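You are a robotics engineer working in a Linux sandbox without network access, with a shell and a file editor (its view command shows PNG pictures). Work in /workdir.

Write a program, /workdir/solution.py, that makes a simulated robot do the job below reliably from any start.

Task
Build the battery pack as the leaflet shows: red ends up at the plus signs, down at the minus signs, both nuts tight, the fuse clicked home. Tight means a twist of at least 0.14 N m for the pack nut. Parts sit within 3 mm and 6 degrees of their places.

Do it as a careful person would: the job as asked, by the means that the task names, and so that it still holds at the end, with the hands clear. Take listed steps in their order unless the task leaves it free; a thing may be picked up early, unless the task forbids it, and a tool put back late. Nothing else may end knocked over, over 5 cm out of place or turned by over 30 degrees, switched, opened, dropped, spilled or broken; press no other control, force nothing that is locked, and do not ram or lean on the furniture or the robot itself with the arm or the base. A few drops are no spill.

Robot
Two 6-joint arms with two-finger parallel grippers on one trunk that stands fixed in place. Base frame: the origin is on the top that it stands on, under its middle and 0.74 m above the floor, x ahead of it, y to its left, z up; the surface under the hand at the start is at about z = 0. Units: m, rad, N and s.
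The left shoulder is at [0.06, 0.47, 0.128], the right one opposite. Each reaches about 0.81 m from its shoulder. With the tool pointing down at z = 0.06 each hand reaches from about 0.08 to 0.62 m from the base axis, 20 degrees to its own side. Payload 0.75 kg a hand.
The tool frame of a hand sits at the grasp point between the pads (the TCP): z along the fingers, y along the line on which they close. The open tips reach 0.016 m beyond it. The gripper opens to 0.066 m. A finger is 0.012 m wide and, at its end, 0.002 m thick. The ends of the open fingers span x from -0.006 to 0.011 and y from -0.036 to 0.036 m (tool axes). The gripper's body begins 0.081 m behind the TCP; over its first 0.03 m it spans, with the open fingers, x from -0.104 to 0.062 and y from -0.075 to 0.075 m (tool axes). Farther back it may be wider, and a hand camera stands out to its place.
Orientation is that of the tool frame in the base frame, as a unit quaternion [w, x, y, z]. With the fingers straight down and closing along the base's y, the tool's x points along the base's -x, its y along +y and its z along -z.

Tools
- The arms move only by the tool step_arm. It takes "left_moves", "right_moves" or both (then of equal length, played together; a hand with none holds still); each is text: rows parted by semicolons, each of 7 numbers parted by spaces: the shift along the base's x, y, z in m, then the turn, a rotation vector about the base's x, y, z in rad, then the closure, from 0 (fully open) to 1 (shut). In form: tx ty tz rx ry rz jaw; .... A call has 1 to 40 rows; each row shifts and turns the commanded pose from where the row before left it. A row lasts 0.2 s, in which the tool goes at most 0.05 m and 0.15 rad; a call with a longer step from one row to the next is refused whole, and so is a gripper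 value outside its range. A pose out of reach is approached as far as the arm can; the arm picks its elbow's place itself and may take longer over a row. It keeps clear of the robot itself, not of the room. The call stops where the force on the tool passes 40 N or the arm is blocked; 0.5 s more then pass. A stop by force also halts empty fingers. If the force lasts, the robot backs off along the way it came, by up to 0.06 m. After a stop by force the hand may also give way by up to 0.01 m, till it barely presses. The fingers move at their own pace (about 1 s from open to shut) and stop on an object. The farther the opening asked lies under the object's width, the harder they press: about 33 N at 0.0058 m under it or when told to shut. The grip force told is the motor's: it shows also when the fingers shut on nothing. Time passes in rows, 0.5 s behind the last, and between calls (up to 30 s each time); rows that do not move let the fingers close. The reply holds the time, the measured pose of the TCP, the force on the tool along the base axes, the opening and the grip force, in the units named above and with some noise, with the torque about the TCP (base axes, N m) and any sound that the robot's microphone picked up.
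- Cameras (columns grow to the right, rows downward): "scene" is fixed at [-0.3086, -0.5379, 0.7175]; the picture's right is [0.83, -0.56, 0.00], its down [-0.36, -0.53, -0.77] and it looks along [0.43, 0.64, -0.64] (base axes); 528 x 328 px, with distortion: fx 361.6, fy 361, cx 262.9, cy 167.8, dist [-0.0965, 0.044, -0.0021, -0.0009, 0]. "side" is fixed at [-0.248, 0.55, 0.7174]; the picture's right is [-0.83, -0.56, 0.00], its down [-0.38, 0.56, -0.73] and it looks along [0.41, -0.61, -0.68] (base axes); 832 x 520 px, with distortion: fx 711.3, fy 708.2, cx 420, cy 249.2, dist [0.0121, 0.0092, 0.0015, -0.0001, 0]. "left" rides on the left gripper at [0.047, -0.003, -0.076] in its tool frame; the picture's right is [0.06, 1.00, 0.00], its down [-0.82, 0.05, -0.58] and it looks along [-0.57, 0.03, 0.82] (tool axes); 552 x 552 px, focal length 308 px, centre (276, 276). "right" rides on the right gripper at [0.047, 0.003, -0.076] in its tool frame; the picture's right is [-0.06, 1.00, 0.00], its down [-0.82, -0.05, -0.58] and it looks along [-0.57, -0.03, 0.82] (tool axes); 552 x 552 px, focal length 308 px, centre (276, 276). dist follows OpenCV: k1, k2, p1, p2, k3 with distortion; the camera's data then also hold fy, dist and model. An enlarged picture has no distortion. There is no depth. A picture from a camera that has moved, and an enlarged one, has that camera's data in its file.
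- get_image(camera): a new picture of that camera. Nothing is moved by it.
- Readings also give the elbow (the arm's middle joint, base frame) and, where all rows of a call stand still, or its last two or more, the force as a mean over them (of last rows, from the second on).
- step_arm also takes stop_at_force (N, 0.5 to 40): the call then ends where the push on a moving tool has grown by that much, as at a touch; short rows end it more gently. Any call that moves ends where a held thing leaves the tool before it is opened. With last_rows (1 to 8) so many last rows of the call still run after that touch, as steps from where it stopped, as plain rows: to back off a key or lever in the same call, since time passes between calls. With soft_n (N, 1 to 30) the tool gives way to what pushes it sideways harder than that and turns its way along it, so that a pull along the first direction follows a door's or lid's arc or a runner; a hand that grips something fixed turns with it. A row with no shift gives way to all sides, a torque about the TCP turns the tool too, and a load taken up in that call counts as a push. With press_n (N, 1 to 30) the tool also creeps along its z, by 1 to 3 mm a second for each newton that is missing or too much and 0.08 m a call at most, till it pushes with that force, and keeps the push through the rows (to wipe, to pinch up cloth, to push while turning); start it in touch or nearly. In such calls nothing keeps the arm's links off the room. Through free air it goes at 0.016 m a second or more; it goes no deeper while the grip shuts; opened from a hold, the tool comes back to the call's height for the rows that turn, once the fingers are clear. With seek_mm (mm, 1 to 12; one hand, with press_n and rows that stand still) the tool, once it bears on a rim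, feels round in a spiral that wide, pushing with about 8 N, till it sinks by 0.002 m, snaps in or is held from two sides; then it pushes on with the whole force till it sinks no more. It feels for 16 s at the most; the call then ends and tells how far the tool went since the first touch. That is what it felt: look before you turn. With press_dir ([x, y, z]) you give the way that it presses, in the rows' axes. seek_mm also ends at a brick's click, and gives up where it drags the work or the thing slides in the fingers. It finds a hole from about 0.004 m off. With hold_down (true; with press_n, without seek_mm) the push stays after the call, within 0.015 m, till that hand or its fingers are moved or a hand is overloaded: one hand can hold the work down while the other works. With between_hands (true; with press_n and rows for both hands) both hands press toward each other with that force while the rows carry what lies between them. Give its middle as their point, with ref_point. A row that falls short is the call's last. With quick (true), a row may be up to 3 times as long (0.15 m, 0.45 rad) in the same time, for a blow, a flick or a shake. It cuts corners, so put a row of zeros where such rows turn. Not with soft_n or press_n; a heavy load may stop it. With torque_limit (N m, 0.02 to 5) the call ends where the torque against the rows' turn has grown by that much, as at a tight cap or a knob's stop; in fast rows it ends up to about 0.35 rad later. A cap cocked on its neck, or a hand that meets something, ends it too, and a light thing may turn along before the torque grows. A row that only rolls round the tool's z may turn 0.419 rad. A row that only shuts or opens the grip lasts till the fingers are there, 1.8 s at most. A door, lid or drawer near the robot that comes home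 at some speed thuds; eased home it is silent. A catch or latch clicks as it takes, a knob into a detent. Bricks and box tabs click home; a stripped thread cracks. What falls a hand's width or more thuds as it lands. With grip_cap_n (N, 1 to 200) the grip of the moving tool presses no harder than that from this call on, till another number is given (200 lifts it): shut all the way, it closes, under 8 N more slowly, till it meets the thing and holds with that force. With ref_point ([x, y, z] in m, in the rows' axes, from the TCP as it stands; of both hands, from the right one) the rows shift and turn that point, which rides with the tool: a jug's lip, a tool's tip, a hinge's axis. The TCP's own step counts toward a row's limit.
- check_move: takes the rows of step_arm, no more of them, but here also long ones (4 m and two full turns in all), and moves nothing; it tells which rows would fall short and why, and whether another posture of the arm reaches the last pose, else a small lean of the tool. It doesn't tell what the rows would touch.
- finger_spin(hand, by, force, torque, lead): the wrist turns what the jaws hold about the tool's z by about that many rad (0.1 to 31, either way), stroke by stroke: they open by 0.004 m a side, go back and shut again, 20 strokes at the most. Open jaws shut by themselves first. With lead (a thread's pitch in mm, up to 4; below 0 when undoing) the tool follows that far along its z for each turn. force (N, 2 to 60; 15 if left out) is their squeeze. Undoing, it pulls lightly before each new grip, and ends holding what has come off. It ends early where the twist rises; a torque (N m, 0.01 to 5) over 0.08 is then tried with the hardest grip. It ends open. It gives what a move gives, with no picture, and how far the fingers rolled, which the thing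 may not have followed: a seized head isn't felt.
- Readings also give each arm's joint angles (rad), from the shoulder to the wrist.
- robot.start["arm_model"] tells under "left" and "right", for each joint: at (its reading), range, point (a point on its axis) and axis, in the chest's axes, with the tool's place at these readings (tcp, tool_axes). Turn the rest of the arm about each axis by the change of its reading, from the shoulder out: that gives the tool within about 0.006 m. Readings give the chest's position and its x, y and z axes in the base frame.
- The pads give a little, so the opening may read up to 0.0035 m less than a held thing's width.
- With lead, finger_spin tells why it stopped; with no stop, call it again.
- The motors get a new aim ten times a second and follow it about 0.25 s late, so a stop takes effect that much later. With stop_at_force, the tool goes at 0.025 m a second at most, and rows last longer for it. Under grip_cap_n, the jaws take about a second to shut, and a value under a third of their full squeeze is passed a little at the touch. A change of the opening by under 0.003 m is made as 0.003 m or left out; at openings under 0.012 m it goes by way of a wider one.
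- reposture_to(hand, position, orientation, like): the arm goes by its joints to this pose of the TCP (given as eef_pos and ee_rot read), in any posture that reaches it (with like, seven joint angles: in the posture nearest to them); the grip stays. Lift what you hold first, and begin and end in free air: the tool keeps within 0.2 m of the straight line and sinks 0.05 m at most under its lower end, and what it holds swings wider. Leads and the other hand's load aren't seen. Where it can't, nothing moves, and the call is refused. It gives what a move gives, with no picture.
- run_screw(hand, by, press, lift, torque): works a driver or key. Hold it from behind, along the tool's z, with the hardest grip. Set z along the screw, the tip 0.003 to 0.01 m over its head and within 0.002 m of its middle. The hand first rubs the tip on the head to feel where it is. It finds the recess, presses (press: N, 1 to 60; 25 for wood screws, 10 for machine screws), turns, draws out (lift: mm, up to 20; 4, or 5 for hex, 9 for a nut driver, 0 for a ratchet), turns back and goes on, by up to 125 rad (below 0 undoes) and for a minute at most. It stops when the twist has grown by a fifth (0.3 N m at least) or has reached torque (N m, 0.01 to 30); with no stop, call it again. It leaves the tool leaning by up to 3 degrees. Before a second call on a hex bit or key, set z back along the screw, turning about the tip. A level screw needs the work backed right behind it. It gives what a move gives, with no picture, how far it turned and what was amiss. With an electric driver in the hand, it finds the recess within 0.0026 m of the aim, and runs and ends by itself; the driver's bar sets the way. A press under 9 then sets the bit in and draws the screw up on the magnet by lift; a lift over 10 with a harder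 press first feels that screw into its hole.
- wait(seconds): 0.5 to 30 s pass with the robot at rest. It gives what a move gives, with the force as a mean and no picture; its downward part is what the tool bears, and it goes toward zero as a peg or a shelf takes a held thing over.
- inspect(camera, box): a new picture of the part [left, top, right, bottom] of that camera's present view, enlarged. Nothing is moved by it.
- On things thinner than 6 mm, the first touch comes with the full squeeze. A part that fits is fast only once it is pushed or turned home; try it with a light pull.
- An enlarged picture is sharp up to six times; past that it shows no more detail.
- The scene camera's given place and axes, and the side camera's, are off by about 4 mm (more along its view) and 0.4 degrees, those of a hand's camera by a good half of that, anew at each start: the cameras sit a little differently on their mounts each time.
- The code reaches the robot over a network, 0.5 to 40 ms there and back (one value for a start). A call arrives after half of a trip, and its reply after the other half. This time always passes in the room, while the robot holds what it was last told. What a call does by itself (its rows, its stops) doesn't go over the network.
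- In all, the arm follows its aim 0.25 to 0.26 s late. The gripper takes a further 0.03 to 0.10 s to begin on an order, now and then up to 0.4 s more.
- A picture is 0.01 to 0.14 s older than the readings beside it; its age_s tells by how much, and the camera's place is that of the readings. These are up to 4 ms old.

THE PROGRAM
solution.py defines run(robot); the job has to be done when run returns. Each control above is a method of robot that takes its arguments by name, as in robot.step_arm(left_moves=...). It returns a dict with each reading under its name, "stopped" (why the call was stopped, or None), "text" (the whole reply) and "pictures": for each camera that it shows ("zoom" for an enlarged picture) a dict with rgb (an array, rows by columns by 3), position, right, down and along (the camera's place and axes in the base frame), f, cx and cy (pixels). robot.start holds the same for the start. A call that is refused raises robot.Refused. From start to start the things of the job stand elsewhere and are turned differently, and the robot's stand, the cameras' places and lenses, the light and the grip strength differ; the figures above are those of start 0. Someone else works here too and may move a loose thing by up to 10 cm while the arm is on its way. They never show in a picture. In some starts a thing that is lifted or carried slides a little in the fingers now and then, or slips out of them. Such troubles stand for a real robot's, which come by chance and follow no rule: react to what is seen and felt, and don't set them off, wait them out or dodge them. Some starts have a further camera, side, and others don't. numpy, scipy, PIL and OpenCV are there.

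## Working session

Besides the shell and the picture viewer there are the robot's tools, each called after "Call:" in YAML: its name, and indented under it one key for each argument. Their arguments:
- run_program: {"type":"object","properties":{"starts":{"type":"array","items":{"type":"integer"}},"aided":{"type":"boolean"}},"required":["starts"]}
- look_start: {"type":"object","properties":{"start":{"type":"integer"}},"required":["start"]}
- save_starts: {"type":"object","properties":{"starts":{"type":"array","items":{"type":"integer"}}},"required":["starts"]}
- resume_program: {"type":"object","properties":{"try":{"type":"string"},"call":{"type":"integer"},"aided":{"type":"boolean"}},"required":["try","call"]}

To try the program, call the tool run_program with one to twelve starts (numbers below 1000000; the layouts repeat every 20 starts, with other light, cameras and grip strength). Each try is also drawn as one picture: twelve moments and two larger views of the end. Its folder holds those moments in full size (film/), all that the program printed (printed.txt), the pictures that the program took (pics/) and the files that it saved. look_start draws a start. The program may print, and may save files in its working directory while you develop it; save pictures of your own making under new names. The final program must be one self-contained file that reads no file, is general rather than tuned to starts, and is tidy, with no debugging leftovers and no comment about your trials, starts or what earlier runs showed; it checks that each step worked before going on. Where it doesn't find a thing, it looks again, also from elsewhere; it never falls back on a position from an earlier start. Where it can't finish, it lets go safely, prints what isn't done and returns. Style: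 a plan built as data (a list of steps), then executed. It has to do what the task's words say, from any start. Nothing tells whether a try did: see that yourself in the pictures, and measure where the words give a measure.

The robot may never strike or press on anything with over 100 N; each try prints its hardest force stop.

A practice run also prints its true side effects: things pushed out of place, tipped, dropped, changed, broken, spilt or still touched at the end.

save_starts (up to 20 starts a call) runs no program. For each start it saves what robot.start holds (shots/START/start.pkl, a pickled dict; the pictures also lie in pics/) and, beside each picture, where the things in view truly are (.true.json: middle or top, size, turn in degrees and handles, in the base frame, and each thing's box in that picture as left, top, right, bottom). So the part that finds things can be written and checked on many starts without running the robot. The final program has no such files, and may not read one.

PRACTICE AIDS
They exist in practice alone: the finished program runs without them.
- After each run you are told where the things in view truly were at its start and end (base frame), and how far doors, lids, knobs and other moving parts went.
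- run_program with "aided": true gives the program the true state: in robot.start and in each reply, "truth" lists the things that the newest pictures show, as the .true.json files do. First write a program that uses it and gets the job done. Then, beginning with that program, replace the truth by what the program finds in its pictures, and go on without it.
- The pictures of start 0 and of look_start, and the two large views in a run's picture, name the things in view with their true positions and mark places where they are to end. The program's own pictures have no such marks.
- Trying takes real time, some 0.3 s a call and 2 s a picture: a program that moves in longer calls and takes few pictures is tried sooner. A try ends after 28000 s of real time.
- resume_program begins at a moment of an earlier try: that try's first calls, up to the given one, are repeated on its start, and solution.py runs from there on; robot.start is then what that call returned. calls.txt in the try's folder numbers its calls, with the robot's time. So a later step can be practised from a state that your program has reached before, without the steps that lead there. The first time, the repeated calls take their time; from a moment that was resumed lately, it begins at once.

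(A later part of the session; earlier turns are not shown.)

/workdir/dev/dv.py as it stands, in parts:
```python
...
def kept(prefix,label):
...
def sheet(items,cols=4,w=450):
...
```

```bash
cd /workdir/dev; cat src/f_parts.py src/g_scene.py src/j_job.py
```

```text
# ---------------------------------------------------------------- the parts (mm, each in its own frame)

SOCKETS = [(x, y) for y in (12, -12) for x in (0, -24, 24)]
POSTS = [(-52, 0), (52, 0)]
ON_SIDE, ON_FACE, OVER = rot(90 * DEG * EY), rot(90 * DEG * EX), rot(180 * DEG * EX)

# Colours as ranges of hue (degrees) with the least saturation.
HUES = {"red": (-22, 14, 0.3), "orange": (14, 38, 0.3), "yellow": (36, 64, 0.3), "green": (105, 165, 0.42),
        "blue": (203, 250, 0.38)}


def is_plus(x, y):
    return (x == 0) == (y > 0)


def holder_shape():
    pieces = [box((-62, 62), (-30, 30), (0, 6.5), DARK, crease=LIGHT)]
    for x, y in SOCKETS:
        paint = RED_RIM if is_plus(x, y) else BLUE_RIM
        pieces += [Rod(x, y, (6, 26.8), 12.1), disc(x, y, 28, 12.1, paint, 3), disc(x, y, 26.9, 9.25, minus(paint), 3)]
    for x, y in POSTS:
        pieces += [Rod(x, y, (20, 73), 3.45, ANY, (), 3), Rod(x, y, (76, 92.3), 2.5, ANY, (1,), 1)]
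    return Shape(*pieces, box((-36, 36), (-26, -24), (6, 26)), box((-36, 36), (24, 26), (6, 26)))


def cell_shape():
    return Shape(Rod(0, 0, (-31.35, 9.3), 9.1, GREEN, (0,)), Rod(0, 0, (9.3, 31.15), 9.1, RED, (1,)), band(9.3, 9.1, RED),
                 disc(0, 0, 31.85, 6.98, minus(RED)), disc(0, 0, -32.5, 6.83, minus(GREEN)))


def plate_shape():
    strips = [patch((x - 5.2, x + 5.2), (-18.2, 18.2), 0.2, NOT_BLUE) for x in (-24, 0, 24)]
    dots = [disc(x, y, 0.4, 2.84, YELLOW) for x, y in SOCKETS]
    holes = [disc(x, y, 0, 2.8, NOT_BLUE, 1) for x, y in POSTS]
    return Shape(box((-62, 62), (-27, 27), (-3.2, 0), BLUE), box((-36, 36), (-24, 24), (-9.5, -3.2)), *strips, *dots, *holes)


def board_shape():
    chips = [box((x - 5, x + 5), (y - 4, y + 4), (0, 2), NOT_GREEN, 2) for x in (-29, 29) for y in (-11, 11)]
    holes = [disc(x, y, 0, 2.97, ANY, 1) for x, y in POSTS]
    return Shape(box((-62, 62), (-21, 21), (-1.5, 0), GREEN), box((-11.55, 11.55), (-13.65, -4.35), (0, 9), NOT_GREEN, 2),
                 box((-7.5, 7.5), (9, 17), (0, 9), YELLOW, 2), *chips, *holes)


def nut_shape():
    return Shape(Rod(0, 0, (-10.1, 0), 9.8, RED, gap=1.5), Rod(0, 0, (-13, -10.1), 6), disc(0, 0, 0, 2.76, (-1, 0.3, 0.3), 0.8))


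def fuse_shape():
    return Shape(bevelled((-9.55, 9.55), (-2.5, 2.5), (-12, 0), 0.75, ORANGE, 1), box((-7.5, 7.5), (-0.4, 0.4), (-20, -12)))


def tray_shape(x, y, *fittings):
    rims = [box(xs, ys, (0, 9)) for side in (-1, 1)
            for xs, ys in (((side * x, side * (x - 3)), (-y, y)), ((-x, x), (side * y, side * (y - 3))))]
    return Shape(box((-x, x), (-y, y), (0, 4)), *rims, *fittings, patch((-x, x), (-y, y), 9.2, WHITE, 6))


def leaflet_shape():
    face = [(0, -210, 0), (178, -210, 256), (178, 210, 256), (0, 210, 0)]
    return Shape(Solid(face + [(193, -210, 0), (193, 210, 0)]), polygon(np.array(face) - (0.5, 0, 0), WHITE, 10))


def lying(z, matrix=np.eye(3), turns=1, arc=360, middle=0):
    """The poses in which a thing rests at a height (mm), at so many turns about the vertical."""
    yaws = middle + arc * ((np.arange(turns) + 0.5) / turns - 0.5)
    return [pose((0, 0, z * MM), rot(yaw * DEG * EZ) @ matrix) for yaw in yaws]


class Grasp:
    """A way to hold a thing: the fingers pass point going along approach, by depth, and close on width (all mm)."""

    def __init__(self, point, approach, closing, depth, width, gap, middle=PAD_MIDDLE / MM, cost=0.0):
        across = np.cross(closing, approach)
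        self.pose = pose((np.array(point) + approach * (depth - TIP / MM) - across * middle) * MM,
                         np.c_[across, closing, approach])
        self.depth, self.width, self.cost = depth * MM, width * MM, cost
        self.opening = min(OPENING, (width + 2 * gap) * MM)


def around(count):
    return [rot(2 * np.pi * k / count * EZ) for k in range(count)]


def cell_grasps():
    ends = [Grasp((0, 0, 32.5 * end), -end * EZ, spin @ EY, 13, 18, 5, 2) for end in (1, -1) for spin in around(24)]
    sides = [Grasp((0, 0, along), spin @ about_y(lean * DEG) @ EX, way * spin @ EY, 6, 18, 6, cost=2 + abs(lean) / 30)
             for spin in around(12) for way in (1, -1) for along, lean in ((-12, 0), (12, 0), (-16, -30), (16, 30))]
    return ends + sides


def grasps_across(points, depth, width, gap):
    """From above, closing along y, either way round; the first point is the best."""
    return [Grasp(point, -EZ, way * EY, depth, width, gap, cost=0.3 * bool(rank))
            for rank, point in enumerate(points) for way in (1, -1)]


class Kind:
    """What a kind of thing looks like, how it lies and how it is held.

    It is sought where its colours show at mark, within reach of that, in each of its rests; it may be rise higher or
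    lower than such a rest and lean by so many degrees. Turned about its z by a turn over folds it is the same.
    """

    def __init__(self, name, shape, rests, count=1, colours="", mark=(0, 0, 0), reach=0, rise=1.0, lean=0.2, folds=1,
                 grasps=()):
        self.name, self.shape, self.rests, self.count, self.colours = name, shape, rests, count, colours.split()
        self.mark, self.reach, self.spread = np.array(mark) * MM, reach * MM, (30, 30, rise, lean, lean, 20)
        self.turns, self.grasps = [pose(matrix=spin) for spin in around(folds)], grasps
        self.skin = shape.skin(4 * MM) if grasps else None

    def joined(self, part, T):
        """This kind with a part fixed to it; a wide part, which covers it, is from then on what it is found by."""
        whole, wide = copy.copy(self), part.shape.radius > 0.05
        whole.shape = Shape(*self.shape.pieces, Placed(part.shape, T, wide))
        if wide:
            whole.colours, whole.mark, whole.reach = part.colours, apply(T, part.mark), part.reach
        return whole


LEAFLET = Kind("leaflet", leaflet_shape(), [lying(0, turns=9, arc=36)])
CELL_TRAY = Kind("cell tray", tray_shape(80, 85, *(Rod(x, y, (4, 18), 12.5) for x in (-35, 35) for y in (-50, 0, 50))),
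                 [lying(0, turns=15, arc=75)])
LID_TRAY = Kind("lid tray", tray_shape(105, 90, box((-79, -69), (-62, -38), (4, 12)),
                                       *(box((-28, 3), (y - 2.5, y + 2.5), (4, 16)) for y in (-35, 35))),
                [lying(0, turns=15, arc=75)])
HOLDER = Kind("holder", holder_shape(), [lying(0, turns=36)], 1, "red blue", (0, 0, 25), 30, 0.7,
              grasps=[Grasp((way * x, 0, 26), -EZ, way * EY, 12, 52, 7, cost=cost)
                      for way in (1, -1) for x, cost in ((18, 0), (-24, 0.5))])
CELL = Kind("cell", cell_shape(), [lying(35), lying(11, ON_SIDE, 24)], 6, "red", (0, 0, 25), 12, 2.5, 3, 24, cell_grasps())
PLATE = Kind("plate", plate_shape(), [lying(14, turns=24, arc=180)], 1, "blue", (0, 0, 0), 40, 2.5, 3, 2,
             grasps_across([(x, 0, 0) for x in (0, -20, 20)], 6.5, 54, 6))
BOARD = Kind("board", board_shape(), [lying(14, turns=36)], 1, "yellow", (0, 13, 7), 8, 5, 8,
             grasps=grasps_across([(0, 1.7, 9)], 7, 30.7, 5))
NUT = Kind("nut", nut_shape(), [lying(16)], 2, "red", (0, 0, -3), 8, 2.5, 12, 24,
           [Grasp((0, 0, 0), -EZ, spin @ EY, 8, 20, 4, 0) for spin in around(24)])
FUSE = Kind("fuse", fuse_shape(), [lying(24, turns=18, arc=180)], 1, "orange", (0, 0, -3), 6, 1, 1.5, 2,
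            grasps_across([(0, 0, 0)], 8, 5, 5))
WHITE_THINGS, LOOSE = (LEAFLET, LID_TRAY, CELL_TRAY), (CELL, BOARD, PLATE, NUT, FUSE)
FIXTURES = Shape(Rod(0, 0, (0, 45), 58), Rod(0, 0, (45, 115), 42),
                 Solid([(x + dx, dy, z) for x, z in ((0, 110), (-300, 500)) for dx in (-30, 30) for dy in (-25, 25)]),
                 *(Rod(60, y, zs, radius) for y in (-470, 470) for zs, radius in (((0, 15), 108), ((15, 190), 70))))
# ---------------------------------------------------------------- finding the things

SEEN = 0.5


class Thing:
    """A thing, where it was last seen (pose), and whether it is still taken to be there (sure)."""

    def __init__(self, kind):
        self.kind, self.pose, self.sure = kind, None, False

    def __str__(self):
        return self.kind.name

    @property
    def shape(self):
        return self.kind.shape

    @property
    def corners(self):
        return apply(self.pose, self.shape.corners)


def on_table(points):
    return (np.abs(points[..., 1]) < 0.55) & (points[..., 0] > -0.25) & (points[..., 0] < 0.62)


def spots(view, kind):
    """Where on the table the kind's colours show together, the largest patches first (pixels)."""
    hue, saturation, value = cv2.split(cv2.cvtColor(view.blurred(0.6) / 255, cv2.COLOR_RGB2HSV))
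    size = kind.reach * view.scale(view.on_level(view.centre * (1, 0.5), 0))
    masks = [((hue - first) % 360 < last - first) & (saturation > least) & (value > 0.12)
             for first, last, least in map(HUES.get, kind.colours)]
    mass = np.min([cv2.GaussianBlur(mask.astype(np.float32), (0, 0), max(0.4 * size, 1.0)) for mask in masks], axis=0)
    peaks = np.argwhere((mass >= cv2.dilate(mass, np.ones((5, 5)))) & (mass > 0.2 / len(masks) ** 2))
    peaks = peaks[np.argsort(-mass[tuple(peaks.T)])][:, ::-1].astype(float)
    places = view.on_level(peaks, apply(kind.rests[0][0], kind.mark)[2] if kind.reach > 0.02 else 0.01)
    chosen = []
    for pixel in peaks[view.shows(places) & on_table(places)]:
        if all(norm(pixel - other) > size for other in chosen):
            chosen.append(pixel)
    return chosen


def refine(view, shape, guesses, reach, spread, axes=np.eye(3)):
    """The best fit of a shape that lies within reach of one of the guessed poses, square to the axes' z."""
    fits = []
    for T in snap(view, shape, guesses, reach, axes[:, 2])[:2]:
        wide = np.clip(0.003 * view.scale(T[:3, 3]), 4, 14)
        fits.append((fit(view, shape, T, spread, reaches=(*np.geomspace(wide, 2, 5), 2), axes=axes), T))
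    found, T = max(fits, key=lambda pair: pair[0].merit, default=(Fit(guesses[0]), None))
    if min(spread[3:5]) >= 4 and found.share > 0.2:
        found = polish(view, shape, found, spread, T, [spread[3] * share for share in (1.0, 0.45, 0.2)])
    return found


def identify(view, kind, pixel, spread):
    """The best fit of a kind of thing whose colours show at this pixel."""
    fits = []
    for rest in kind.rests:
        marks = [apply(T, kind.mark) for T in rest]
        guesses = [shifted(T, view.on_level(pixel, mark[2]) - mark) for T, mark in zip(rest, marks)]
        fits.append(refine(view, kind.shape, guesses, kind.reach, spread))
    return best_of(fits)


def find_white(views, kind):
    """The best fit of a large white thing, tried where the table looks whitest."""
    fits = []
    grid = np.array([(x, y, 0) for x in np.arange(0.05, 0.6, 0.03) for y in np.arange(-0.36, 0.37, 0.03)])
    for view in views:
        if kind is LEAFLET:
            places = [(x, y, 0) for x in np.arange(0.25, 0.56, 0.075) for y in np.arange(-0.2, 0.21, 0.1)]
        else:
            whiteness = view.sample(view.project(grid)[None], 18.0)[0] @ WHITE
            places = [grid[np.argmax(whiteness * view.shows(grid))]]
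        guesses = [shifted(T, place) for place in places for T in kind.rests[0][1::3]]
        guesses = [T for T in guesses if view.exposure(kind.shape, T) > 0.3]
        for T in snap(view, kind.shape, guesses, 0.07)[:2] if guesses else ():
            turned = [T @ flat(0, 0, 0, turn * DEG) for turn in range(-8, 9, 2)]
            fits.append(refine(view, kind.shape, turned, 0.015, kind.spread))
    return max(fits, key=lambda found: found.share * np.sqrt(found.count), default=Fit(np.eye(4)))


class Scene:
    """What is known of the things on the table; anything unknown lies below floor."""

    def __init__(self):
        self.things = [Thing(kind) for kind in (*WHITE_THINGS, HOLDER, *LOOSE) for _ in range(kind.count)]
        self.holder, self.floor = self.all(HOLDER)[0], 0.1

    def all(self, kind):
        return [thing for thing in self.things if thing.kind is kind]

    def found(self, kind):
        return [thing for thing in self.all(kind) if thing.sure]

    def cover(self, *without):
        return [(FIXTURES, np.eye(4))] + [(thing.shape, thing.pose) for thing in self.things if thing.sure
                                          and thing not in without and thing.kind not in (CELL_TRAY, LID_TRAY)]

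    def distance(self, points, without=()):
        """How far each point is from the table and the things on it."""
        distance = np.minimum(points[:, 2] - self.floor, FIXTURES.distance(points))
        for thing in self.things:
            if thing not in without and thing.pose is not None:
                distance = np.minimum(distance, thing.shape.distance(apply(inv(thing.pose), points)))
        return distance

    def find_white_things(self, views):
        for kind in WHITE_THINGS:
            cover = [(thing.shape, thing.pose) for thing in self.things if thing.sure and thing.kind is not kind]
            found, (thing,) = find_white([view.behind(cover) for view in views], kind), self.all(kind)
            trace("  white", kind.name, found.share, found.count, found.pose[:3, 3] / MM, yaw_of(found.pose) / DEG)  #dev
            if found.merit > SEEN:
                thing.pose, thing.sure = found.pose, True

    def search(self, view, kind, spread=None):
        """Look for missing things of a kind wherever its colours show and no known thing accounts for that."""
        tried = []
        while len(tried) < 2 * kind.count + 3:
            missing, free = [thing for thing in self.all(kind) if not thing.sure], view.behind(self.cover())
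            fresh = [pixel for pixel in spots(free, kind) if all(norm(pixel - old) > 2 for old in tried)] if missing else []
            if not fresh:
                return
            tried.append(fresh[0])
            found = identify(free, kind, fresh[0], spread or kind.spread)
            trace("  try", kind.name, fresh[0], found.share, found.count, found.pose[:3, 3] / MM, found.pose[2, 2])  #dev
            if found.merit > SEEN and found.count > 25:
                thing = min(missing, key=lambda one: 0.1 if one.pose is None else norm((one.pose - found.pose)[:3, 3]))
                thing.pose, thing.sure = found.pose, True
# ---------------------------------------------------------------- the job

CELL_SEATS = [Seat(CELL, (x, y, 42), np.eye(3) if is_plus(x, y) else OVER, 18.5, (0, 3, 6)) for x, y in SOCKETS]
PLATE_SEAT = Seat(PLATE, (0, 0, 78), depth=18)
BOARD_SEAT = Seat(BOARD, (0, 0, 81), depth=13.5)


class Job(Handler):
    """The steps of the leaflet."""

    def prepare(self):
        self.survey(CELL, PLATE, BOARD, FUSE)

    def awkwardness(self, T):
        """How far the holder's posts would be beyond where both arms work well."""
        posts = apply(T, [(x * MM, y * MM, 0) for x, y in POSTS])
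        spans = [norm((post - arm.chain.shoulder)[:2]) for post in posts for arm in self.arms]
        return max(0.0, max(spans) - 0.53)

    def place_holder(self):
        """Set the holder where both hands reach all of it."""
        holder = self.holder
        if self.awkwardness(holder.pose) == 0:
            return
        spots = [flat(x, y, 0, yaw_of(holder.pose) + turn * DEG) for x in np.arange(0.13, 0.32, 0.01)
                 for y in np.arange(-0.05, 0.05, 0.01) for turn in range(-90, 91, 15)]
        spots.sort(key=lambda T: 10 * self.awkwardness(T) + norm(gap_between(holder.pose, T) * (1, 1, 1, 0, 0, 0.06)))
        picks = self.picks([holder])
        for T in spots:
            if self.scene.distance(apply(raised(T, 0.005), HOLDER.skin) , [holder]).min() < 0.004:
                continue
            for _, _, arm, grasp in picks:
                if arm.chain.solve(T @ grasp.pose) is not None and self.room(arm, T @ grasp.pose, grasp.opening, [holder]) > 0:
                    trace("holder to", T[:2, 3] / MM, yaw_of(T) / DEG, "from", holder.pose[:2, 3] / MM, yaw_of(holder.pose) / DEG)  #dev
                    self.pick(holder, arm, grasp)
                    return self.set_down(arm, T)
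        raise Trouble("there is no room for the holder")

    def finish(self):
        for arm in self.arms:
            self.rest(arm)


PLAN = [("calibrate the arms", Job.calibrate), ("find the parts", Job.prepare), ("set the holder", Job.place_holder),
        *[("put in a cell", Job.slide_in, seat) for seat in CELL_SEATS],
        ("put on the contact plate", Job.slide_in, PLATE_SEAT), ("put on the board", Job.slide_in, BOARD_SEAT),
        ("take the hands away", Job.finish)]


def run(robot):
    job, first = resumed(robot)  #dev
    for number, (words, step, *details) in list(enumerate(PLAN))[first:LAST]:
        checkpoint(job, number, words)  #dev
        try:
            step(job, *details)
        except Trouble as trouble:
            print(f"Could not {words}: {trouble}.")
            trace("TROUBLE", trouble)  #dev
            return
    checkpoint(job, number + 1, "end")  #dev
```

```bash
cd /workdir/dev; cat src/b_shape.py src/c_fit.py
```

```text
# ---------------------------------------------------------------- shapes: their edges, what they hide, their room

# A paint is a mix of red, green and blue that is higher on a surface than around it.
RED = (1.0, -0.6, -0.45)
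GREEN = (-0.7, 1.0, -0.6)
BLUE = (-0.6, -0.5, 1.0)
ORANGE = (1.0, -0.1, -0.9)
YELLOW = (0.5, 0.3, -0.9)
RED_RIM = (1.0, -0.3, -0.3)
BLUE_RIM = (-0.4, 0.0, 1.0)
DARK = (-0.2, -0.5, -0.2)
LIGHT = (0.2, 0.5, 0.2)
WHITE = (0.5, -0.2, 0.3)
NOT_BLUE = (0.6, 0.4, -0.9)
NOT_GREEN = (0.7, -1.0, 0.15)
ANY = (0.0, 0.0, 0.0)
NO_EDGE = np.zeros((0, 12))


def minus(paint):
    return tuple(-c for c in paint)


def straight_edge(a, b, inward, paint, gap):
    """Rows of point, tangent, inward direction and paint."""
    a, b = np.array(a, float), np.array(b, float)
    count = max(1, int(round(norm(b - a) / gap)))
    points = a + np.outer((np.arange(count) + 0.5) / count, b - a)
    return np.hstack([points, np.tile(np.r_[unit(b - a), inward, paint], (count, 1))])


def round_edge(x, y, z, radius, paint, gap):
    count = max(12, int(round(2 * np.pi * radius / gap)))
    turn = (np.arange(count) + 0.5) * 2 * np.pi / count
    out = np.c_[np.cos(turn), np.sin(turn), np.zeros(count)]
    return np.hstack([out * radius + (x, y, z), np.cross(EZ, out), -out, np.tile(paint, (count, 1))])


class Mark:
    """Edges without a body: they show wherever nothing hides them."""

    solid = False

    def __init__(self, rows):
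        self.rows = rows

    def edges(self, eye):
        return self.rows


class Solid:
    """The convex hull of some corners (mm). With crease, a paint, its top is told from its sides, not its foot."""

    solid = True

    def __init__(self, corners, paint=None, gap=3.0, crease=None):
        hull = ConvexHull(np.array(corners) * MM)
        self.corners, self.triangles = hull.points, hull.points[hull.simplices]
        self.faces, self.crease = np.unique(hull.equations.round(9), axis=0), crease
        rims = [np.zeros((0, 18))]
        for i, j in ((i, j) for i, near in enumerate(hull.neighbors) for j in near if paint and i < j):
            one, other = hull.equations[[i, j], :3]
            if norm(one - other) > 1e-6:
                ends = hull.points[np.intersect1d(hull.simplices[i], hull.simplices[j])]
                rows = straight_edge(*ends, -one - other, paint, gap * MM)
                rims.append(np.hstack([rows, np.tile(np.r_[one, other], (len(rows), 1))]))
        self.rims = np.vstack(rims)

    def edges(self, eye):
        rows = self.rims[:, :12].copy()
        one, other = (np.sum((eye - rows[:, :3]) * self.rims[:, k:k + 3], axis=1) > 0 for k in (12, 15))
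        if self.crease is None:
            return rows[one != other]
        crease = one & other & (rows[:, 8] < 0)
        rows[crease, 8:] = 0, *self.crease
        return rows[crease | ((one != other) & (rows[:, 8] <= 0))]

    def hides(self, points, eye):
        height = points @ self.faces[:, :3].T + self.faces[:, 3] + 1e-4
        rate = (eye - points) @ self.faces[:, :3].T
        cross = -height / np.where(np.abs(rate) < 1e-12, 1e-12, rate)
        return np.where(rate < 0, cross, 0).max(1) < np.where(rate >= 0, cross, 1).min(1)

    def distance(self, points):
        return (points @ self.faces[:, :3].T + self.faces[:, 3]).max(1)

    def skin(self, gap):
        points = []
        for triangle in self.triangles:
            count = int(np.linalg.norm(triangle - np.roll(triangle, 1, axis=0), axis=1).max() / gap) + 1
            shares = [(i, j, count - i - j) for i in range(count + 1) for j in range(count + 1 - i)]
            points.append(np.array(shares) @ triangle / count)
        points = np.vstack([self.corners, *points])
        return points[np.unique((points / gap).round(), axis=0, return_index=True)[1]]


class Rod:
    """A cylinder along the part's z (mm); ends names the ends whose outline shows."""

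    solid = True

    def __init__(self, x, y, zs, radius, paint=None, ends=(0, 1), gap=2.0):
        self.at, self.zs, self.radius = np.array([x, y]) * MM, np.array(zs) * MM, radius * MM
        self.paint, self.ends, self.gap = paint, ends, gap * MM
        self.corners = np.array(list(itertools.product((x - radius, x + radius), (y - radius, y + radius), zs))) * MM

    def edges(self, eye):
        if self.paint is None:
            return NO_EDGE
        rows, to_eye = [NO_EDGE], eye[:2] - self.at
        if norm(to_eye) > 1.3 * self.radius:
            for side in (-1, 1):
                turn = np.arctan2(to_eye[1], to_eye[0]) + side * np.arccos(self.radius / norm(to_eye))
                out = np.array([np.cos(turn), np.sin(turn)])
                ends = [np.r_[self.at + self.radius * out, z] for z in self.zs]
                rows.append(straight_edge(*ends, np.r_[-out, 0], self.paint, self.gap))
        for end in self.ends:
            ring = round_edge(*self.at, self.zs[end], self.radius, self.paint, self.gap)
            wall_shows = np.sum((ring[:, :3] - eye) * ring[:, 6:9], axis=1) > 0
            face_shows = (eye[2] - self.zs[end]) * (2 * end - 1) > 0
            ring[:, 8] = 1 - 2 * end
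            rows.append(ring[wall_shows != face_shows])
        return np.vstack(rows)

    def hides(self, points, eye):
        way, off = eye - points, points[:, :2] - self.at
        way[np.abs(way) < 1e-9] = 1e-9
        a, b = np.sum(way[:, :2] ** 2, axis=1), np.sum(way[:, :2] * off, axis=1)
        root = b * b - a * (np.sum(off ** 2, axis=1) - (self.radius - 1e-4) ** 2)
        half = np.sqrt(np.maximum(root, 0))
        z0, z1 = (self.zs[0] + 1e-4 - points[:, 2]) / way[:, 2], (self.zs[1] - 1e-4 - points[:, 2]) / way[:, 2]
        enter = np.maximum.reduce([(-b - half) / a, np.minimum(z0, z1), np.zeros(len(a))])
        leave = np.minimum.reduce([(-b + half) / a, np.maximum(z0, z1), np.ones(len(a))])
        return (root > 0) & (enter < leave)

    def distance(self, points):
        out = np.linalg.norm(points[:, :2] - self.at, axis=1) - self.radius
        return np.maximum.reduce([out, self.zs[0] - points[:, 2], points[:, 2] - self.zs[1]])

    def skin(self, gap):
        levels = np.linspace(*self.zs, int(np.ptp(self.zs) / gap) + 2)
        return np.vstack([round_edge(*self.at, z, self.radius, ANY, gap)[:, :3] for z in levels])


def box(xs, ys, zs, *look, **more):
    return Solid(list(itertools.product(xs, ys, zs)), *look, **more)


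def bevelled(xs, ys, zs, bevel, *look):
    spans = np.array([xs, ys, zs], float)
    return Solid([corner for axis in np.eye(3)
                  for corner in itertools.product(*(spans + np.outer(1 - axis, (bevel, -bevel))))], *look)


def disc(x, y, z, radius, paint, gap=2.0):
    return Mark(round_edge(x * MM, y * MM, z * MM, radius * MM, paint, gap * MM))


def band(z, radius, paint):
    """A border round a cylinder, with the paint above it."""
    rows = round_edge(0, 0, z * MM, radius * MM, paint, 1.5 * MM)
    rows[:, 6:9] = EZ
    return Mark(rows)


def polygon(corners, paint, gap):
    corners = np.array(corners) * MM
    return Mark(np.vstack([straight_edge(a, b, unit(corners.mean(0) - (a + b) / 2), paint, gap * MM)
                           for a, b in zip(corners, np.roll(corners, -1, axis=0))]))


def patch(xs, ys, z, paint, gap=2.0):
    return polygon([(xs[0], ys[0], z), (xs[1], ys[0], z), (xs[1], ys[1], z), (xs[0], ys[1], z)], paint, gap)


class Shape:
    """Pieces in one frame."""

    def __init__(self, *pieces):
        self.pieces, self.solids = pieces, [piece for piece in pieces if piece.solid]
        self.corners = np.vstack([piece.corners for piece in self.solids] or [np.zeros(3)])
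        self.middle = (self.corners.min(0) + self.corners.max(0)) / 2
        self.radius = np.linalg.norm(self.corners - self.middle, axis=1).max()

    def edges(self, eye):
        rows = np.vstack([piece.edges(eye) for piece in self.pieces])
        return rows[~self.hides(rows[:, :3], eye)]

    def hides(self, points, eye):
        hidden, way = np.zeros(len(points), bool), points - eye
        off = np.linalg.norm(np.cross(way, self.middle - eye), axis=1)
        near = np.flatnonzero(off <= self.radius * np.linalg.norm(way, axis=1))
        for piece in self.solids if len(near) else ():
            hidden[near] |= piece.hides(points[near], eye)
        return hidden

    def distance(self, points):
        """How far each point is from the shape, at the least."""
        distance = np.linalg.norm(points - self.middle, axis=1) - self.radius
        near = np.flatnonzero(distance < 0.03)
        if len(near):
            distance[near] = np.min([piece.distance(points[near]) for piece in self.solids], axis=0)
        return distance

    def skin(self, gap):
        return np.vstack([piece.skin(gap) for piece in self.solids])


class Placed:
    """A shape as a piece of another one; unless it is shown, it only hides things and takes room."""

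    solid = True

    def __init__(self, shape, T, shown):
        self.shape, self.pose, self.back, self.shown = shape, T, inv(T), shown
        self.corners = apply(T, shape.corners)

    def edges(self, eye):
        if not self.shown:
            return NO_EDGE
        rows, turn = self.shape.edges(apply(self.back, eye)), self.back[:3, :3]
        return np.hstack([apply(self.pose, rows[:, :3]), rows[:, 3:6] @ turn, rows[:, 6:9] @ turn, rows[:, 9:]])

    def hides(self, points, eye):
        return self.shape.hides(apply(self.back, points), apply(self.back, eye))

    def distance(self, points):
        return self.shape.distance(apply(self.back, points))
# ---------------------------------------------------------------- fitting shapes to pictures

class View:
    """A picture with its camera's pose; cover lists (shape, pose) of things that may be in the way."""

    def __init__(self, picture, camera, cover=()):
        self.rgb = picture["rgb"].astype(np.float32)
        self.f, self.centre = picture["f"], np.array([picture["cx"], picture["cy"]]) - 0.5
        self.camera, self.cover = camera, list(cover)
        self.size = np.array(self.rgb.shape[1::-1])
        self.blurs = {}

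    def behind(self, cover):
        """The same picture with more things in the way."""
        view = copy.copy(self)
        view.cover = self.cover + list(cover)
        return view

    def blurred(self, width):
        if width not in self.blurs:
            self.blurs[width] = cv2.GaussianBlur(self.rgb, (0, 0), width)
        return self.blurs[width]

    def project(self, points):
        local = apply(inv(self.camera), points)
        return self.centre + self.f * local[..., :2] / np.maximum(local[..., 2:], 1e-3)

    def scale(self, point):
        """Pixels to the metre at a point."""
        return self.f / max(apply(inv(self.camera), point)[2], 0.03)

    def on_level(self, pixels, z):
        pixels = (np.asarray(pixels, float) - self.centre) / self.f
        ray = np.concatenate([pixels, np.ones(pixels.shape[:-1] + (1,))], axis=-1) @ self.camera[:3, :3].T
        return self.camera[:3, 3] + ray * (z - self.camera[2, 3]) / np.minimum(ray[..., 2:], -1e-3)

    def shows(self, points):
        """Which of the points are in the picture and not behind its cover."""
        pixels = self.project(points)
        shown = np.all((pixels > 3) & (pixels < self.size - 4), axis=1)
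        for shape, T in self.cover:
            back = inv(T)
            shown &= ~shape.hides(apply(back, points), apply(back, self.camera[:3, 3]))
        return shown

    def sample(self, pixels, blur=0.6):
        pixels = np.asarray(pixels, np.float32)
        return cv2.remap(self.blurred(blur), pixels[..., 0], pixels[..., 1], cv2.INTER_LINEAR,
                         borderMode=cv2.BORDER_REPLICATE)

    def outline(self, shape, T):
        """The shape's visible edge points: in its own frame, in the picture, outward normals, paints."""
        rows = shape.edges(apply(inv(T), self.camera[:3, 3]))
        rows = rows[self.shows(apply(T, rows[:, :3]))]
        pixels, ahead, inside = (self.project(apply(T, rows[:, :3] + 1e-4 * step))
                                 for step in (0, rows[:, 3:6], rows[:, 6:9]))
        normals = (ahead - pixels)[:, ::-1] * (1, -1)
        normals /= np.maximum(np.linalg.norm(normals, axis=1, keepdims=True), 1e-9)
        normals *= np.where(np.sum(normals * (inside - pixels), axis=1) > 0, -1, 1)[:, None]
        return rows[:, :3], pixels, normals, rows[:, 9:]

    def exposure(self, shape, T):
        """The share of the shape's edges that this picture would show."""
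        rows = shape.edges(apply(inv(T), self.camera[:3, 3]))
        return float(np.mean(self.shows(apply(T, rows[:, :3])))) if len(rows) else 0.0


def contrast(step, paints):
    """How well colour steps (inside less outside; points by tries by rgb) agree with the paints."""
    plain = 0.4 * np.sqrt(np.einsum("ntc,ntc->nt", step, step))
    return np.where(np.any(paints, axis=1)[:, None], (step @ paints[:, :, None].astype(np.float32))[..., 0], plain)


def find_edges(view, shape, T, reach):
    """For each visible edge point, how far out along its normal the edge is seen (pixels), or nan."""
    points, pixels, normals, paints = view.outline(shape, T)
    if not len(points):
        return points, pixels, normals, np.zeros(0)
    offsets = np.arange(-reach - 1, reach + 1.01, 0.5)
    profile = view.sample(pixels[:, None] + offsets[None, :, None] * normals[:, None])
    score, offsets = contrast(profile[:, :-4] - profile[:, 4:], paints), offsets[2:-2]
    peaks = (score[:, 1:-1] >= score[:, :-2]) & (score[:, 1:-1] > score[:, 2:]) & (score[:, 1:-1] > 9)
    liking = peaks * np.sqrt(np.abs(score[:, 1:-1])) * np.exp(-0.5 * (offsets[1:-1] / reach) ** 2)
    best, rows = liking.argmax(1) + 1, np.arange(len(points))
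    before, top, after = (score[rows, best + k] for k in (-1, 0, 1))
    found = offsets[best] + 0.25 * (before - after) / np.minimum(before - 2 * top + after, -1e-6)
    return points, pixels, normals, np.where(peaks.any(1), found, np.nan)


def snap(view, shape, guesses, reach, across=EZ):
    """Slide each guessed pose by up to reach, square to across, to where its edges match; the best come first."""
    flats = swing(EZ, across)[:, :2].T
    span = reach * view.scale(guesses[0][:3, 3])
    steps = int(np.clip(span / 1.5, 2, 14))
    slides = np.array([pair for pair in itertools.product(range(-steps, steps + 1), repeat=2)
                       if np.hypot(*pair) <= steps]) @ flats * reach / steps
    stride = round(max(1.5, span / steps) * 2) / 2
    ranked = []
    for T in guesses:
        points, _, normals, paints = view.outline(shape, T)
        if len(points) < 12:
            continue
        some = slice(None, None, max(1, len(points) // 120))
        pixels, out = view.project(apply(T, points[some])[:, None] + slides), stride * normals[some, None]
        step = view.sample(pixels - out, 0.6 * stride) - view.sample(pixels + out, 0.6 * stride)
        score = np.clip(contrast(step, paints[some]), -10, 35).mean(0) * len(points) / (len(points) + 15)
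        score *= 1 - 0.15 * np.sum(slides ** 2, axis=1) / reach ** 2
        ranked.append((score.max(), shifted(T, slides[score.argmax()])))
    return [T for _, T in sorted(ranked, key=lambda pair: -pair[0])]


class Fit:
    """A fitted pose, the share and number of edge points that agree, and what they tell (information)."""

    def __init__(self, T, share=0.0, count=0, information=np.zeros((6, 6))):
        self.pose, self.share, self.count, self.information = T, share, count, information

    @property
    def merit(self):
        return self.share * self.count / (self.count + 8)


def best_of(fits):
    return max(fits, key=lambda found: found.merit, default=Fit(np.eye(4)))


def fit(view, shape, T, spread, prior=None, reaches=(6, 4, 3, 2, 2), axes=np.eye(3)):
    """Fit the shape's pose; spread is how far it may be from prior, along (mm) and about (degrees) the axes."""
    prior = T if prior is None else prior
    to_axes = np.kron(np.eye(2), axes.T @ prior[:3, :3]) / (np.array(spread) * np.repeat([MM, DEG], 3))[:, None]
    stiffness = to_axes.T @ to_axes
    for reach in reaches:
        points, pixels, normals, gaps = find_edges(view, shape, T, reach)
        total, seen = len(gaps), np.isfinite(gaps)
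        if seen.sum() < 8:
            return Fit(T)
        points, pixels, normals, gaps = points[seen], pixels[seen], normals[seen], gaps[seen]
        moved = points + 1e-6 * np.concatenate([np.eye(3)[:, None] + 0 * points, np.cross(np.eye(3)[:, None], points)])
        slopes = 1e6 * np.sum((view.project(apply(T, moved)) - pixels) * normals, axis=2).T
        away, step = six_of(inv(prior) @ T), np.zeros(6)
        for scale in np.geomspace(reach, max(0.7, reach / 4), 5):
            weights = 1 / (1 + ((gaps - slopes @ step) / scale) ** 2) ** 2
            information = slopes.T @ (weights[:, None] * slopes)
            step = np.linalg.solve(information + stiffness, slopes.T @ (weights * gaps) - stiffness @ away)
        T = T @ nudge(step)
    agree = int(np.sum(np.abs(gaps - slopes @ step) < max(1.0, 0.25 * MM * view.scale(T[:3, 3]))))
    return Fit(T, agree / total, agree, information)


def polish(view, shape, found, spread, prior, tilts):
    """Try the fit again from poses tilted by each of these angles, since a steep view tells little of the tilt."""
    for tilt in tilts:
        middle = pose(apply(found.pose, shape.middle * (1, 1, 0.6)))
        turns = [pose(matrix=rot(tilt * DEG * np.array([np.cos(way), np.sin(way), 0]))) for way in np.arange(6) * 60 * DEG]
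        found = best_of([found] + [fit(view, shape, middle @ turn @ inv(middle) @ found.pose, spread, prior, (5, 3, 2, 2))
                                   for turn in turns])
    return found
```

```bash
cd /workdir/dev; cat build.py hook.py ed.py dv.py v.py tr.py rel.py grav.txt t28.py; ls ../runs | tail -20
```

```text
import glob,sys,re,os,pickle,base64
# build.py [extra.py ...] [final] [last=N] [from=RUN:STEP]
here=os.path.dirname(os.path.abspath(__file__))
final='final' in sys.argv; opt=dict(a.split('=') for a in sys.argv[1:] if '=' in a)
parts=[open(f).read().strip('\n') for f in sorted(glob.glob(here+'/src/*.py'))]+[open(here+'/'+f).read() for f in sys.argv[1:] if f.endswith('.py')]
s='\n\n\n'.join(parts)+'\n'
if final: s=''.join(l for l in s.splitlines(True) if not l.rstrip().endswith('#dev'))
else:
    R=None
    if 'from' in opt:
        run,step=opt['from'].split(':'); d=glob.glob(here+'/../runs/'+run+'*')[0]; n,data=pickle.load(open(d+'/log.pkl','rb'))['states'][int(step)]; R=(n,base64.b64encode(data).decode()); print('resume',os.path.basename(d),'call',n)
    s+=open(here+'/hook.py').read()+f"LAST={opt.get('last')}\nRESUME={R!r}\n"
compile(s,'solution.py','exec'); open(here+'/../solution.py','w').write(s); print(len(s.splitlines()),'lines')


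# ---- dev harness
import pickle, time
np.set_printoptions(precision=2, suppress=True, linewidth=200)
_LOG = dict(calls=[], views=[], t=0, n=0)
def trace(*a):
    with open('trace.txt', 'a') as f: print(f"[{_LOG['n']:3d} {_LOG['t']:5.0f}]", *[round(float(x), 3) if isinstance(x, (float, np.floating)) else x for x in a], file=f)
def keep(label, view, items, **more):
    ok = cv2.imencode('.png', view.rgb.astype(np.uint8)[:, :, ::-1])[1].tobytes()
    _LOG['views'].append(dict(label=label, n=_LOG['n'], rgb=ok, f=view.f, cx=view.centre[0] + .5, cy=view.centre[1] + .5, camera=view.camera,
        items=[(T, [a for a in find_edges(view, s, T, 2)]) for s, T in items], cover=[T for _, T in view.cover], width=getattr(view, 'width', .066), **more))
class _Proxy:
    def __init__(s, r): s._r = r; s.start = r.start; s.Refused = r.Refused; s.truth = r.start.get('truth')
    def __getattr__(s, name):
        def f(**k):
            r = getattr(s._r, name)(**k); _LOG['n'] += 1; _LOG['t'] = r.get('time', _LOG['t'])
            if r.get('truth'): s.truth = r['truth']
            _LOG['calls'].append(dict(name=name, args=k, reply={a: b for a, b in r.items() if a != 'pictures'}))
            extra = [l for l in r['text'].split('\n') if not l.startswith(('time', 'left_', 'right_', 'left joints', 'right joints', 'chest'))]
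            if name not in ('get_image', 'inspect') and (extra or r['stopped']): trace('   >>', name, r['stopped'], extra)
            return r
        return f
_run = run
def run(robot):
    t0 = time.time()
    try: _run(_Proxy(robot))
    finally:
        pickle.dump(_LOG, open('log.pkl', 'wb')); trace('real', time.time() - t0, 'cpu', time.process_time())
def truth(robot, name):
    return [t for t in robot.truth if t['name'] == name]

import io, base64
class _P(pickle.Pickler):
    def persistent_id(s, o):
        if isinstance(o, _Proxy): return 'robot'
        if isinstance(o, Kind) and o in _KINDS: return ('kind', _KINDS.index(o))
        if isinstance(o, Grasp):
            for i, k in enumerate(_KINDS):
                if o in k.grasps: return ('grasp', i, k.grasps.index(o))
        if isinstance(o, type) and o.__name__ in globals() and globals()[o.__name__] is o and o.__module__ == Kind.__module__: return ('class', o.__name__)
    def reducer_override(s, o):
        if type(o).__module__ == Kind.__module__ and not isinstance(o, type) and hasattr(o, '__dict__') and not callable(o): return (object.__new__, (type(o),), o.__dict__)
        return NotImplemented
_KINDS = [*WHITE_THINGS, HOLDER, *LOOSE]
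def checkpoint(job, number, words):
    trace('==== step', number, words)
    reply, job.reply = job.reply, None; f = io.BytesIO(); _P(f).dump((job, number)); job.reply = reply
    _LOG.setdefault('states', {})[number] = (_LOG['n'], f.getvalue())
    pickle.dump(_LOG, open('log.pkl', 'wb'))
def load_state(data, robot):
    class U(pickle.Unpickler):
        def persistent_load(s, p): return robot if p == 'robot' else globals()[p[1]] if p[0] == 'class' else _KINDS[p[1]] if p[0] == 'kind' else _KINDS[p[1]].grasps[p[2]]
    return U(io.BytesIO(data)).load()
def resumed(robot):
    if RESUME is None: return Job(robot), 0
    _LOG['n'] = RESUME[0]; job, number = load_state(base64.b64decode(RESUME[1]), robot); job.reply = robot.start
    return job, number
import glob
def sub(old,new,count=1):
    hits=[f for f in sorted(glob.glob('/workdir/dev/src/*.py'))+['/workdir/dev/hook.py'] if old in open(f).read()]
    assert len(hits)==1,(hits,old[:60]); s=open(hits[0]).read(); assert count==0 or s.count(old)==count,(s.count(old),old[:60]); open(hits[0],'w').write(s.replace(old,new))
def redo(start,end,new):
    """replace from the text start up to (not including) the text end"""
    hits=[f for f in sorted(glob.glob('/workdir/dev/src/*.py')) if start in open(f).read()]
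    assert len(hits)==1,(hits,start); s=open(hits[0]).read(); assert s.count(start)==1,start; i=s.index(start); j=s.index(end,i+len(start)) if end else len(s); open(hits[0],'w').write(s[:i]+new+s[j:])
import glob,pickle,re,sys
def trace(*a): print(*a)
def keep(*a,**k): pass
for _f in sorted(glob.glob('/workdir/dev/src/*.py')): exec(open(_f).read())
np.set_printoptions(precision=2, suppress=True, linewidth=200)
def logs(prefix): return [(d.split('/')[-1],pickle.load(open(d+'/log.pkl','rb'))) for d in sorted(glob.glob('/workdir/runs/'+prefix+'*'))]
def kept(prefix,label):
    out=[]
    for name,L in logs(prefix):
        for v in L['views']:
            if re.search(label,v['label']):
                rgb=cv2.imdecode(np.frombuffer(v['rgb'],np.uint8),1)[:,:,::-1]
                V=View(dict(rgb=rgb,f=v['f'],cx=v['cx'],cy=v['cy']),v['camera'])
                r=[c['reply'] for c in L['calls'][:v['n']] if 'left_gripper_width' in c['reply']]
                if len(v['cover'])>=2 and r:
                    ws=[r[-1][s+'_gripper_width'] for s in('left','right')]
                    V.cover=[(Hand.at(w).cover if norm((T-V.camera)[:3,3])<0.1 else Hand.at(w).shape,T) for w,T in zip(ws,v['cover'][:2])]
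                V.name,V.n,V.label,V.T,V.rec,V.truth=name,v['n'],v['label'],v['items'][0][0] if v['items'] else None,v,L['calls'][v['n']-1]['reply'].get('truth')
                out.append(V)
    return out
def refine_dims(make,p0,items,spread=(9,9,9,5,5,5),prior=1.0,rounds=4):
    """items: [view,T]; joint fit of the dims p and all poses"""
    p=np.array(p0,float); items=[[v,T] for v,T in items]
    for it in range(rounds):
        S=make(*p); H=np.diag(np.ones(len(p))/np.square(prior)); g=-H@(p-p0); tot=[]
        for item in items:
            v=item[0]; F=fit(v,S,item[1],spread,reaches=(4,3,2,2)); T=item[1]=F.pose; tot.append(F.share)
            P,px,n,gap=find_edges(v,S,T,3); ok=np.isfinite(gap); P,px,n,gap=P[ok],px[ok],n[ok],gap[ok]
            moved=P+1e-6*np.concatenate([np.eye(3)[:,None]+0*P,np.cross(np.eye(3)[:,None],P)])
            A=1e6*np.sum((v.project(apply(T,moved))-px)*n,axis=2).T; B=[]
            for k in range(len(p)):
                q=p.copy(); q[k]+=0.01; S2=make(*q); P2=np.vstack([pc.edges(apply(inv(T),v.camera[:3,3])) for pc in S2.pieces])[:,:3]
                P2=P2[np.argmin(np.linalg.norm(P[:,None]-P2,axis=2),axis=1)]; d=np.sum((v.project(apply(T,P2))-px)*n,axis=1)/0.01
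                B.append(np.where(np.linalg.norm(P2-P,axis=1)<5e-5,d,0))
            B=np.array(B).T; w=1/(1+(gap/1.2)**2)**2/4
            AA=A.T@(w[:,None]*A)+np.diag(1/(np.array(spread)*np.repeat([MM,DEG],3))**2); AB=A.T@(w[:,None]*B); K=np.linalg.solve(AA,AB)
            H+=B.T@(w[:,None]*B)-AB.T@K; g+=B.T@(w*gap)-K.T@(A.T@(w*gap))
        p+=np.linalg.solve(H,g); print(p,'sd',np.sqrt(np.diag(np.linalg.inv(H))),'share',np.mean(tot).round(3))
    return p,items
def sheet(items,cols=4,w=450):
    out=[]
    for v,pairs in items:
        im=v.rgb.astype(np.uint8)[:,:,::-1].copy(); k=w/max(im.shape[:2]); im=cv2.resize(im,None,fx=k,fy=k,interpolation=cv2.INTER_AREA if k<1 else cv2.INTER_CUBIC)
        for S,T in pairs:
            P,px,n,f=find_edges(v,S,T,2)
            for p,ff in zip(px,f): cv2.circle(im,tuple(((p+.5)*k*16-8).astype(int)),14,(0,255,255) if abs(ff)<1 else (255,0,255),-1,cv2.LINE_AA,4)
        o=np.zeros((w,w,3),np.uint8); o[:im.shape[0],:im.shape[1]]=im[:w,:w]
        for c,t in(((0,0,0),3),((0,255,255),1)): cv2.putText(o,f"{getattr(v,'name','')} {getattr(v,'n','')}",(3,14),0,.5,c,t)
        out.append(o)
    while len(out)%cols: out.append(np.zeros((w,w,3),np.uint8))
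    cv2.imwrite('/workdir/dev/t.png',np.vstack([np.hstack(out[i:i+cols]) for i in range(0,len(out),cols)]))
import io
def state(run,step,robot=None):
    name,L=logs(run)[0]; K=[*WHITE_THINGS,HOLDER,*LOOSE]
    class U(pickle.Unpickler):
        def persistent_load(s,p): return robot if p=='robot' else globals()[p[1]] if p[0]=='class' else K[p[1]] if p[0]=='kind' else K[p[1]].grasps[p[2]]
    return U(io.BytesIO(L['states'][step][1])).load()[0]
# usage: v.py run [label-regex|n-range] [cols] [w]   -> t.png
import sys,re,pickle,glob,cv2,numpy as np
run=glob.glob('/workdir/runs/'+sys.argv[1]+'*')[0]; L=pickle.load(open(run+'/log.pkl','rb'))['views']
sel=sys.argv[2] if len(sys.argv)>2 else '.'; cols=int(sys.argv[3]) if len(sys.argv)>3 else 4; w=int(sys.argv[4]) if len(sys.argv)>4 else 440
m=re.fullmatch(r'(\d+)-(\d+)',sel)
L=[v for v in L if (int(m[1])<=v['n']<=int(m[2]) if m else str(v['n']) in sel.split(',') if re.fullmatch(r'[\d,]+',sel) else re.search(sel,v['label']))][:cols*5]
out=[]
for v in L:
    im=cv2.imdecode(np.frombuffer(v['rgb'],np.uint8),1); k=w/max(im.shape[:2]); im=cv2.resize(im,None,fx=k,fy=k,interpolation=cv2.INTER_AREA if k<1 else cv2.INTER_CUBIC)
    for T,(P,px,n,f) in v['items']:
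        for p,ff in zip(px,f): cv2.circle(im,tuple(((p+.5)*k*16-8).astype(int)),14,(0,255,255) if abs(ff)<1 else (255,0,255),-1,cv2.LINE_AA,4)
    o=np.zeros((w,w,3),np.uint8); o[:im.shape[0],:im.shape[1]]=im[:w,:w]
    for c,t in(((0,0,0),3),((0,255,255),1)): cv2.putText(o,f"{v['n']} {v['label']}",(3,14),0,.5,c,t)
    out.append(o)
while len(out)%cols: out.append(np.zeros((w,w,3),np.uint8))
cv2.imwrite('/workdir/dev/t.png',np.vstack([np.hstack(out[i:i+cols]) for i in range(0,len(out),cols)]))
# tr.py RUN name : truth history of things whose name matches
import sys,pickle,glob,re,numpy as np
run=glob.glob('/workdir/runs/'+sys.argv[1]+'*')[0]; L=pickle.load(open(run+'/log.pkl','rb'))
last=None
for i,c in enumerate(L['calls']):
    t=[(t['name'],t['centre'],t['yaw'],t['tilt']) for t in c['reply'].get('truth') or [] if re.search(sys.argv[2],t['name'])]
    if t and t!=last: print(i+1,c['name'],t); last=t
# rel.py RUN side n0 n1 name: the nearest such thing relative to the (read) tool
import sys; exec(open('/workdir/dev/dv.py').read())
name,L=logs(sys.argv[1])[0]; side=sys.argv[2]
np.set_printoptions(precision=1)
for i,c in enumerate(L['calls']):
    r=c['reply']
    if int(sys.argv[3])<=i+1<=int(sys.argv[4]) and side+'_eef_pos' in r:
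        w,x,y,z=r[side+'_ee_rot']; T=pose(r[side+'_eef_pos'],Rotation.from_quat([x,y,z,w]).as_matrix())
        ts=[t for t in r.get('truth') or [] if re.search(sys.argv[5],t['name'])]; h=[t for t in r.get('truth') or [] if 'holder' in t['name']]
        t=min(ts,key=lambda t:norm(t['centre']-T[:3,3])) if ts else None
        print(i+1,c['name'][:6],round(r['time'],1),'tcp',T[:3,3]/MM,'w',r[side+'_gripper_width'],'F',r[side+'_force'],*([np.array(t['centre'])/MM,'tilt',t['tilt'],'yaw',t['yaw'],'in tool',apply(inv(T),t['centre'])/MM] if t else []),*(['H',np.array(h[0]['centre'])/MM,h[0]['yaw'],h[0]['tilt']] if h else []))
    def gravity(self, q):
        """A rough measure of the weight's torque on each joint (N m)."""
        T, points, axes = self.frames(q)
        masses = ((0.7, (points[1] + points[2]) / 2, 2), (0.7, (points[2] + points[3]) / 2, 3),
                  (0.7, apply(T, (0, 0, -0.12)), 6))
        return sum(np.sum(np.cross(at - points, -9.81 * mass * EZ) * axes, axis=1) * (np.arange(6) < carriers)
                   for mass, at, carriers in masses)


exec(open('dv.py').read())
D=pickle.load(open('lag.pkl','rb')); keys=sorted({(x[0],x[1]) for x in D})
def feats(x,j):
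    way=np.sign(x[3][j]); tau=x[6][j]
    return [way,way*abs(tau),tau,x[3][j]/DEG/10]
NF=4; rows=[];y=[];J=[];K=[]
for x in D:
    ch=Chain(x[1]); q=x[7]; T=ch.tool(q); M=np.linalg.inv(ch.jacobian(q))@np.block([[np.eye(3)*MM,np.zeros((3,3))],[np.zeros((3,3)),T[:3,:3]*DEG]])/DEG
    for j in range(6):
        if abs(x[3][j])>1.5*DEG and x[3][j]*x[4][j]>0:
            r=np.zeros(6*NF+6*len(keys)); r[j*NF:j*NF+NF]=feats(x,j); k=keys.index(x[:2]); r[6*NF+6*k:6*NF+6*k+6]=M[j]; rows.append(r); y.append(x[5][j]/DEG); J.append(j); K.append(k)
A=np.array(rows); y=np.array(y); J=np.array(J); K=np.array(K); w=np.ones(len(y))
for it in range(6):
    k=np.linalg.solve(A.T@(w[:,None]*A)+1e-4*np.eye(A.shape[1]),A.T@(w*y)); res=y-A@k; w=1/(1+(res/.4)**2)
print('way way|tau| tau v'); 
for j in range(6): print(j,k[j*NF:j*NF+NF].round(3).tolist(),'res',(1.48*np.median(np.abs(res[J==j]))).round(2),res[J==j].std().round(2))
for i,key in enumerate(keys):
    job=state(key[0],0); arm=job.left if key[1]=='left' else job.right
    way=np.array([np.sum(r[0:6*NF:NF]) for r in A])
    print(key,k[6*NF+6*i:6*NF+6*i+6],'start',arm.aim[:3,3]/MM,rotvec(fingers_down(0).T@arm.aim[:3,:3])/DEG,'band',np.array([np.mean((res*way)[(K==i)&(J==j)]) for j in(0,1,2,4)]))
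008_start6
009_start17
010_start0
010_start10
010_start11
010_start14
010_start15
010_start18
010_start3
010_start7
011_start0
011_start2
011_start4
011_start5
012_start0
012_start1
012_start2
012_start4
012_start5
012_start8
```

```bash
cd /workdir/dev; cat > t30.py <<'EOF'
exec(open('dv.py').read())
V=kept('012','calibrate')
print(len(V))
items=[]
for v in V[:36:6]+V[1:36:6]:
    items.append((v,[]))
sheet(items[:6],3,560)
EOF
python t30.py; grep -h "settle\|over \|entered" ../runs/012_start4/trace.txt | head -70
```

```text
36
[ 31    71] settle [ 0.16  2.23 -0.96  0.26 -0.25  0.01]
[ 32    72] settle [-0.14 -1.46  0.31 -0.55 -0.07 -0.02]
[ 43    89] settle [-0.26 -0.84  0.23  0.31 -0.03 -0.13]
[ 53   103] settle [-0.31 -0.59  0.95 -0.07 -0.02  0.11]
[ 54   104] settle [ 0.81 -0.13  0.67  0.03 -0.28  0.14]
[ 55   105] settle [-0.39 -0.4   0.16 -0.   -0.1  -0.2 ]
[ 56   106] settle [ 0.76 -0.03  0.04  0.07 -0.24 -0.19]
[ 57   107] settle [-0.29 -0.46  0.15  0.04 -0.04  0.16]
[ 57   107]   over [-0.29 -0.46  0.15  0.04 -0.04  0.16]
[ 58   108]   entered [-0.08 -0.44  0.12 -0.02  0.14  0.33]
[ 67   123] settle [-0.6  -0.35 -0.18  0.4   0.28 -0.28]
[ 69   126] settle [ 0.9  -0.23 -0.01  0.25 -0.08  0.14]
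[ 71   129] hand over [ 97.91  43.3  169.74] [ 0.42 -0.91 -0.  ] [ 100.56    4.97  141.83 -139.62   63.21    9.18] [ 60.15  13.08 129.02 119.06  69.29 -12.53]
[ 76   145] settle [ 0.3   0.07 -0.26 -0.15 -0.03  0.62]
[ 78   148] settle [ 1.03 -0.37  4.54  0.49  0.26 -0.02]
[ 79   149] settle [ 0.32 -0.31  2.09  0.45  0.12  0.15]
[ 89   171] settle [ 0.07  1.16  0.95  0.38 -0.08 -0.08]
[ 90   172] settle [ 0.46 -0.71  0.46 -0.03 -0.17 -0.01]
[ 91   173] settle [-0.37 -0.08  0.58  0.06  0.03 -0.07]
[ 91   173]   over [-0.37 -0.08  0.58  0.06  0.03 -0.07]
[ 92   175]   entered [ 0.74 -0.13 -0.54 -0.17 -0.1  -0.04]
[103   194] settle [ 0.7  -0.62  0.95  0.07 -0.06  0.09]
[104   195] settle [-0.26  0.6   0.09  0.37  0.17  0.27]
[106   197] hand over [ 97.58  43.35 169.01] [ 0.42 -0.91 -0.  ] [ 100.52    5.09  141.93 -139.95   63.32    9.2 ] [ 60.15  13.08 129.02 119.06  69.29 -12.53]
[111   214] settle [ 0.36 -0.2   0.64  0.41  0.29 -0.  ]
[113   216] settle [ 0.36 -0.5  -0.09 -0.23  0.09  0.05]
[123   242] settle [-0.22  4.5  13.2   1.3  -0.55  0.17]
[124   243] settle [-1.16  1.93 -0.07 -0.13 -0.1   0.21]
[125   244] settle [-1.29 -0.57 -0.4  -0.55  0.25  0.11]
[126   245] settle [ 0.61  1.15 -1.15 -0.12 -0.09  0.1 ]
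[127   246] settle [-0.67 -1.62 -1.41 -0.72  0.2   0.05]
[127   246]   over [-0.67 -1.62 -1.41 -0.72  0.2   0.05]
[128   247]   entered [-0.34  0.23 -1.39 -0.16  0.23 -0.04]
```

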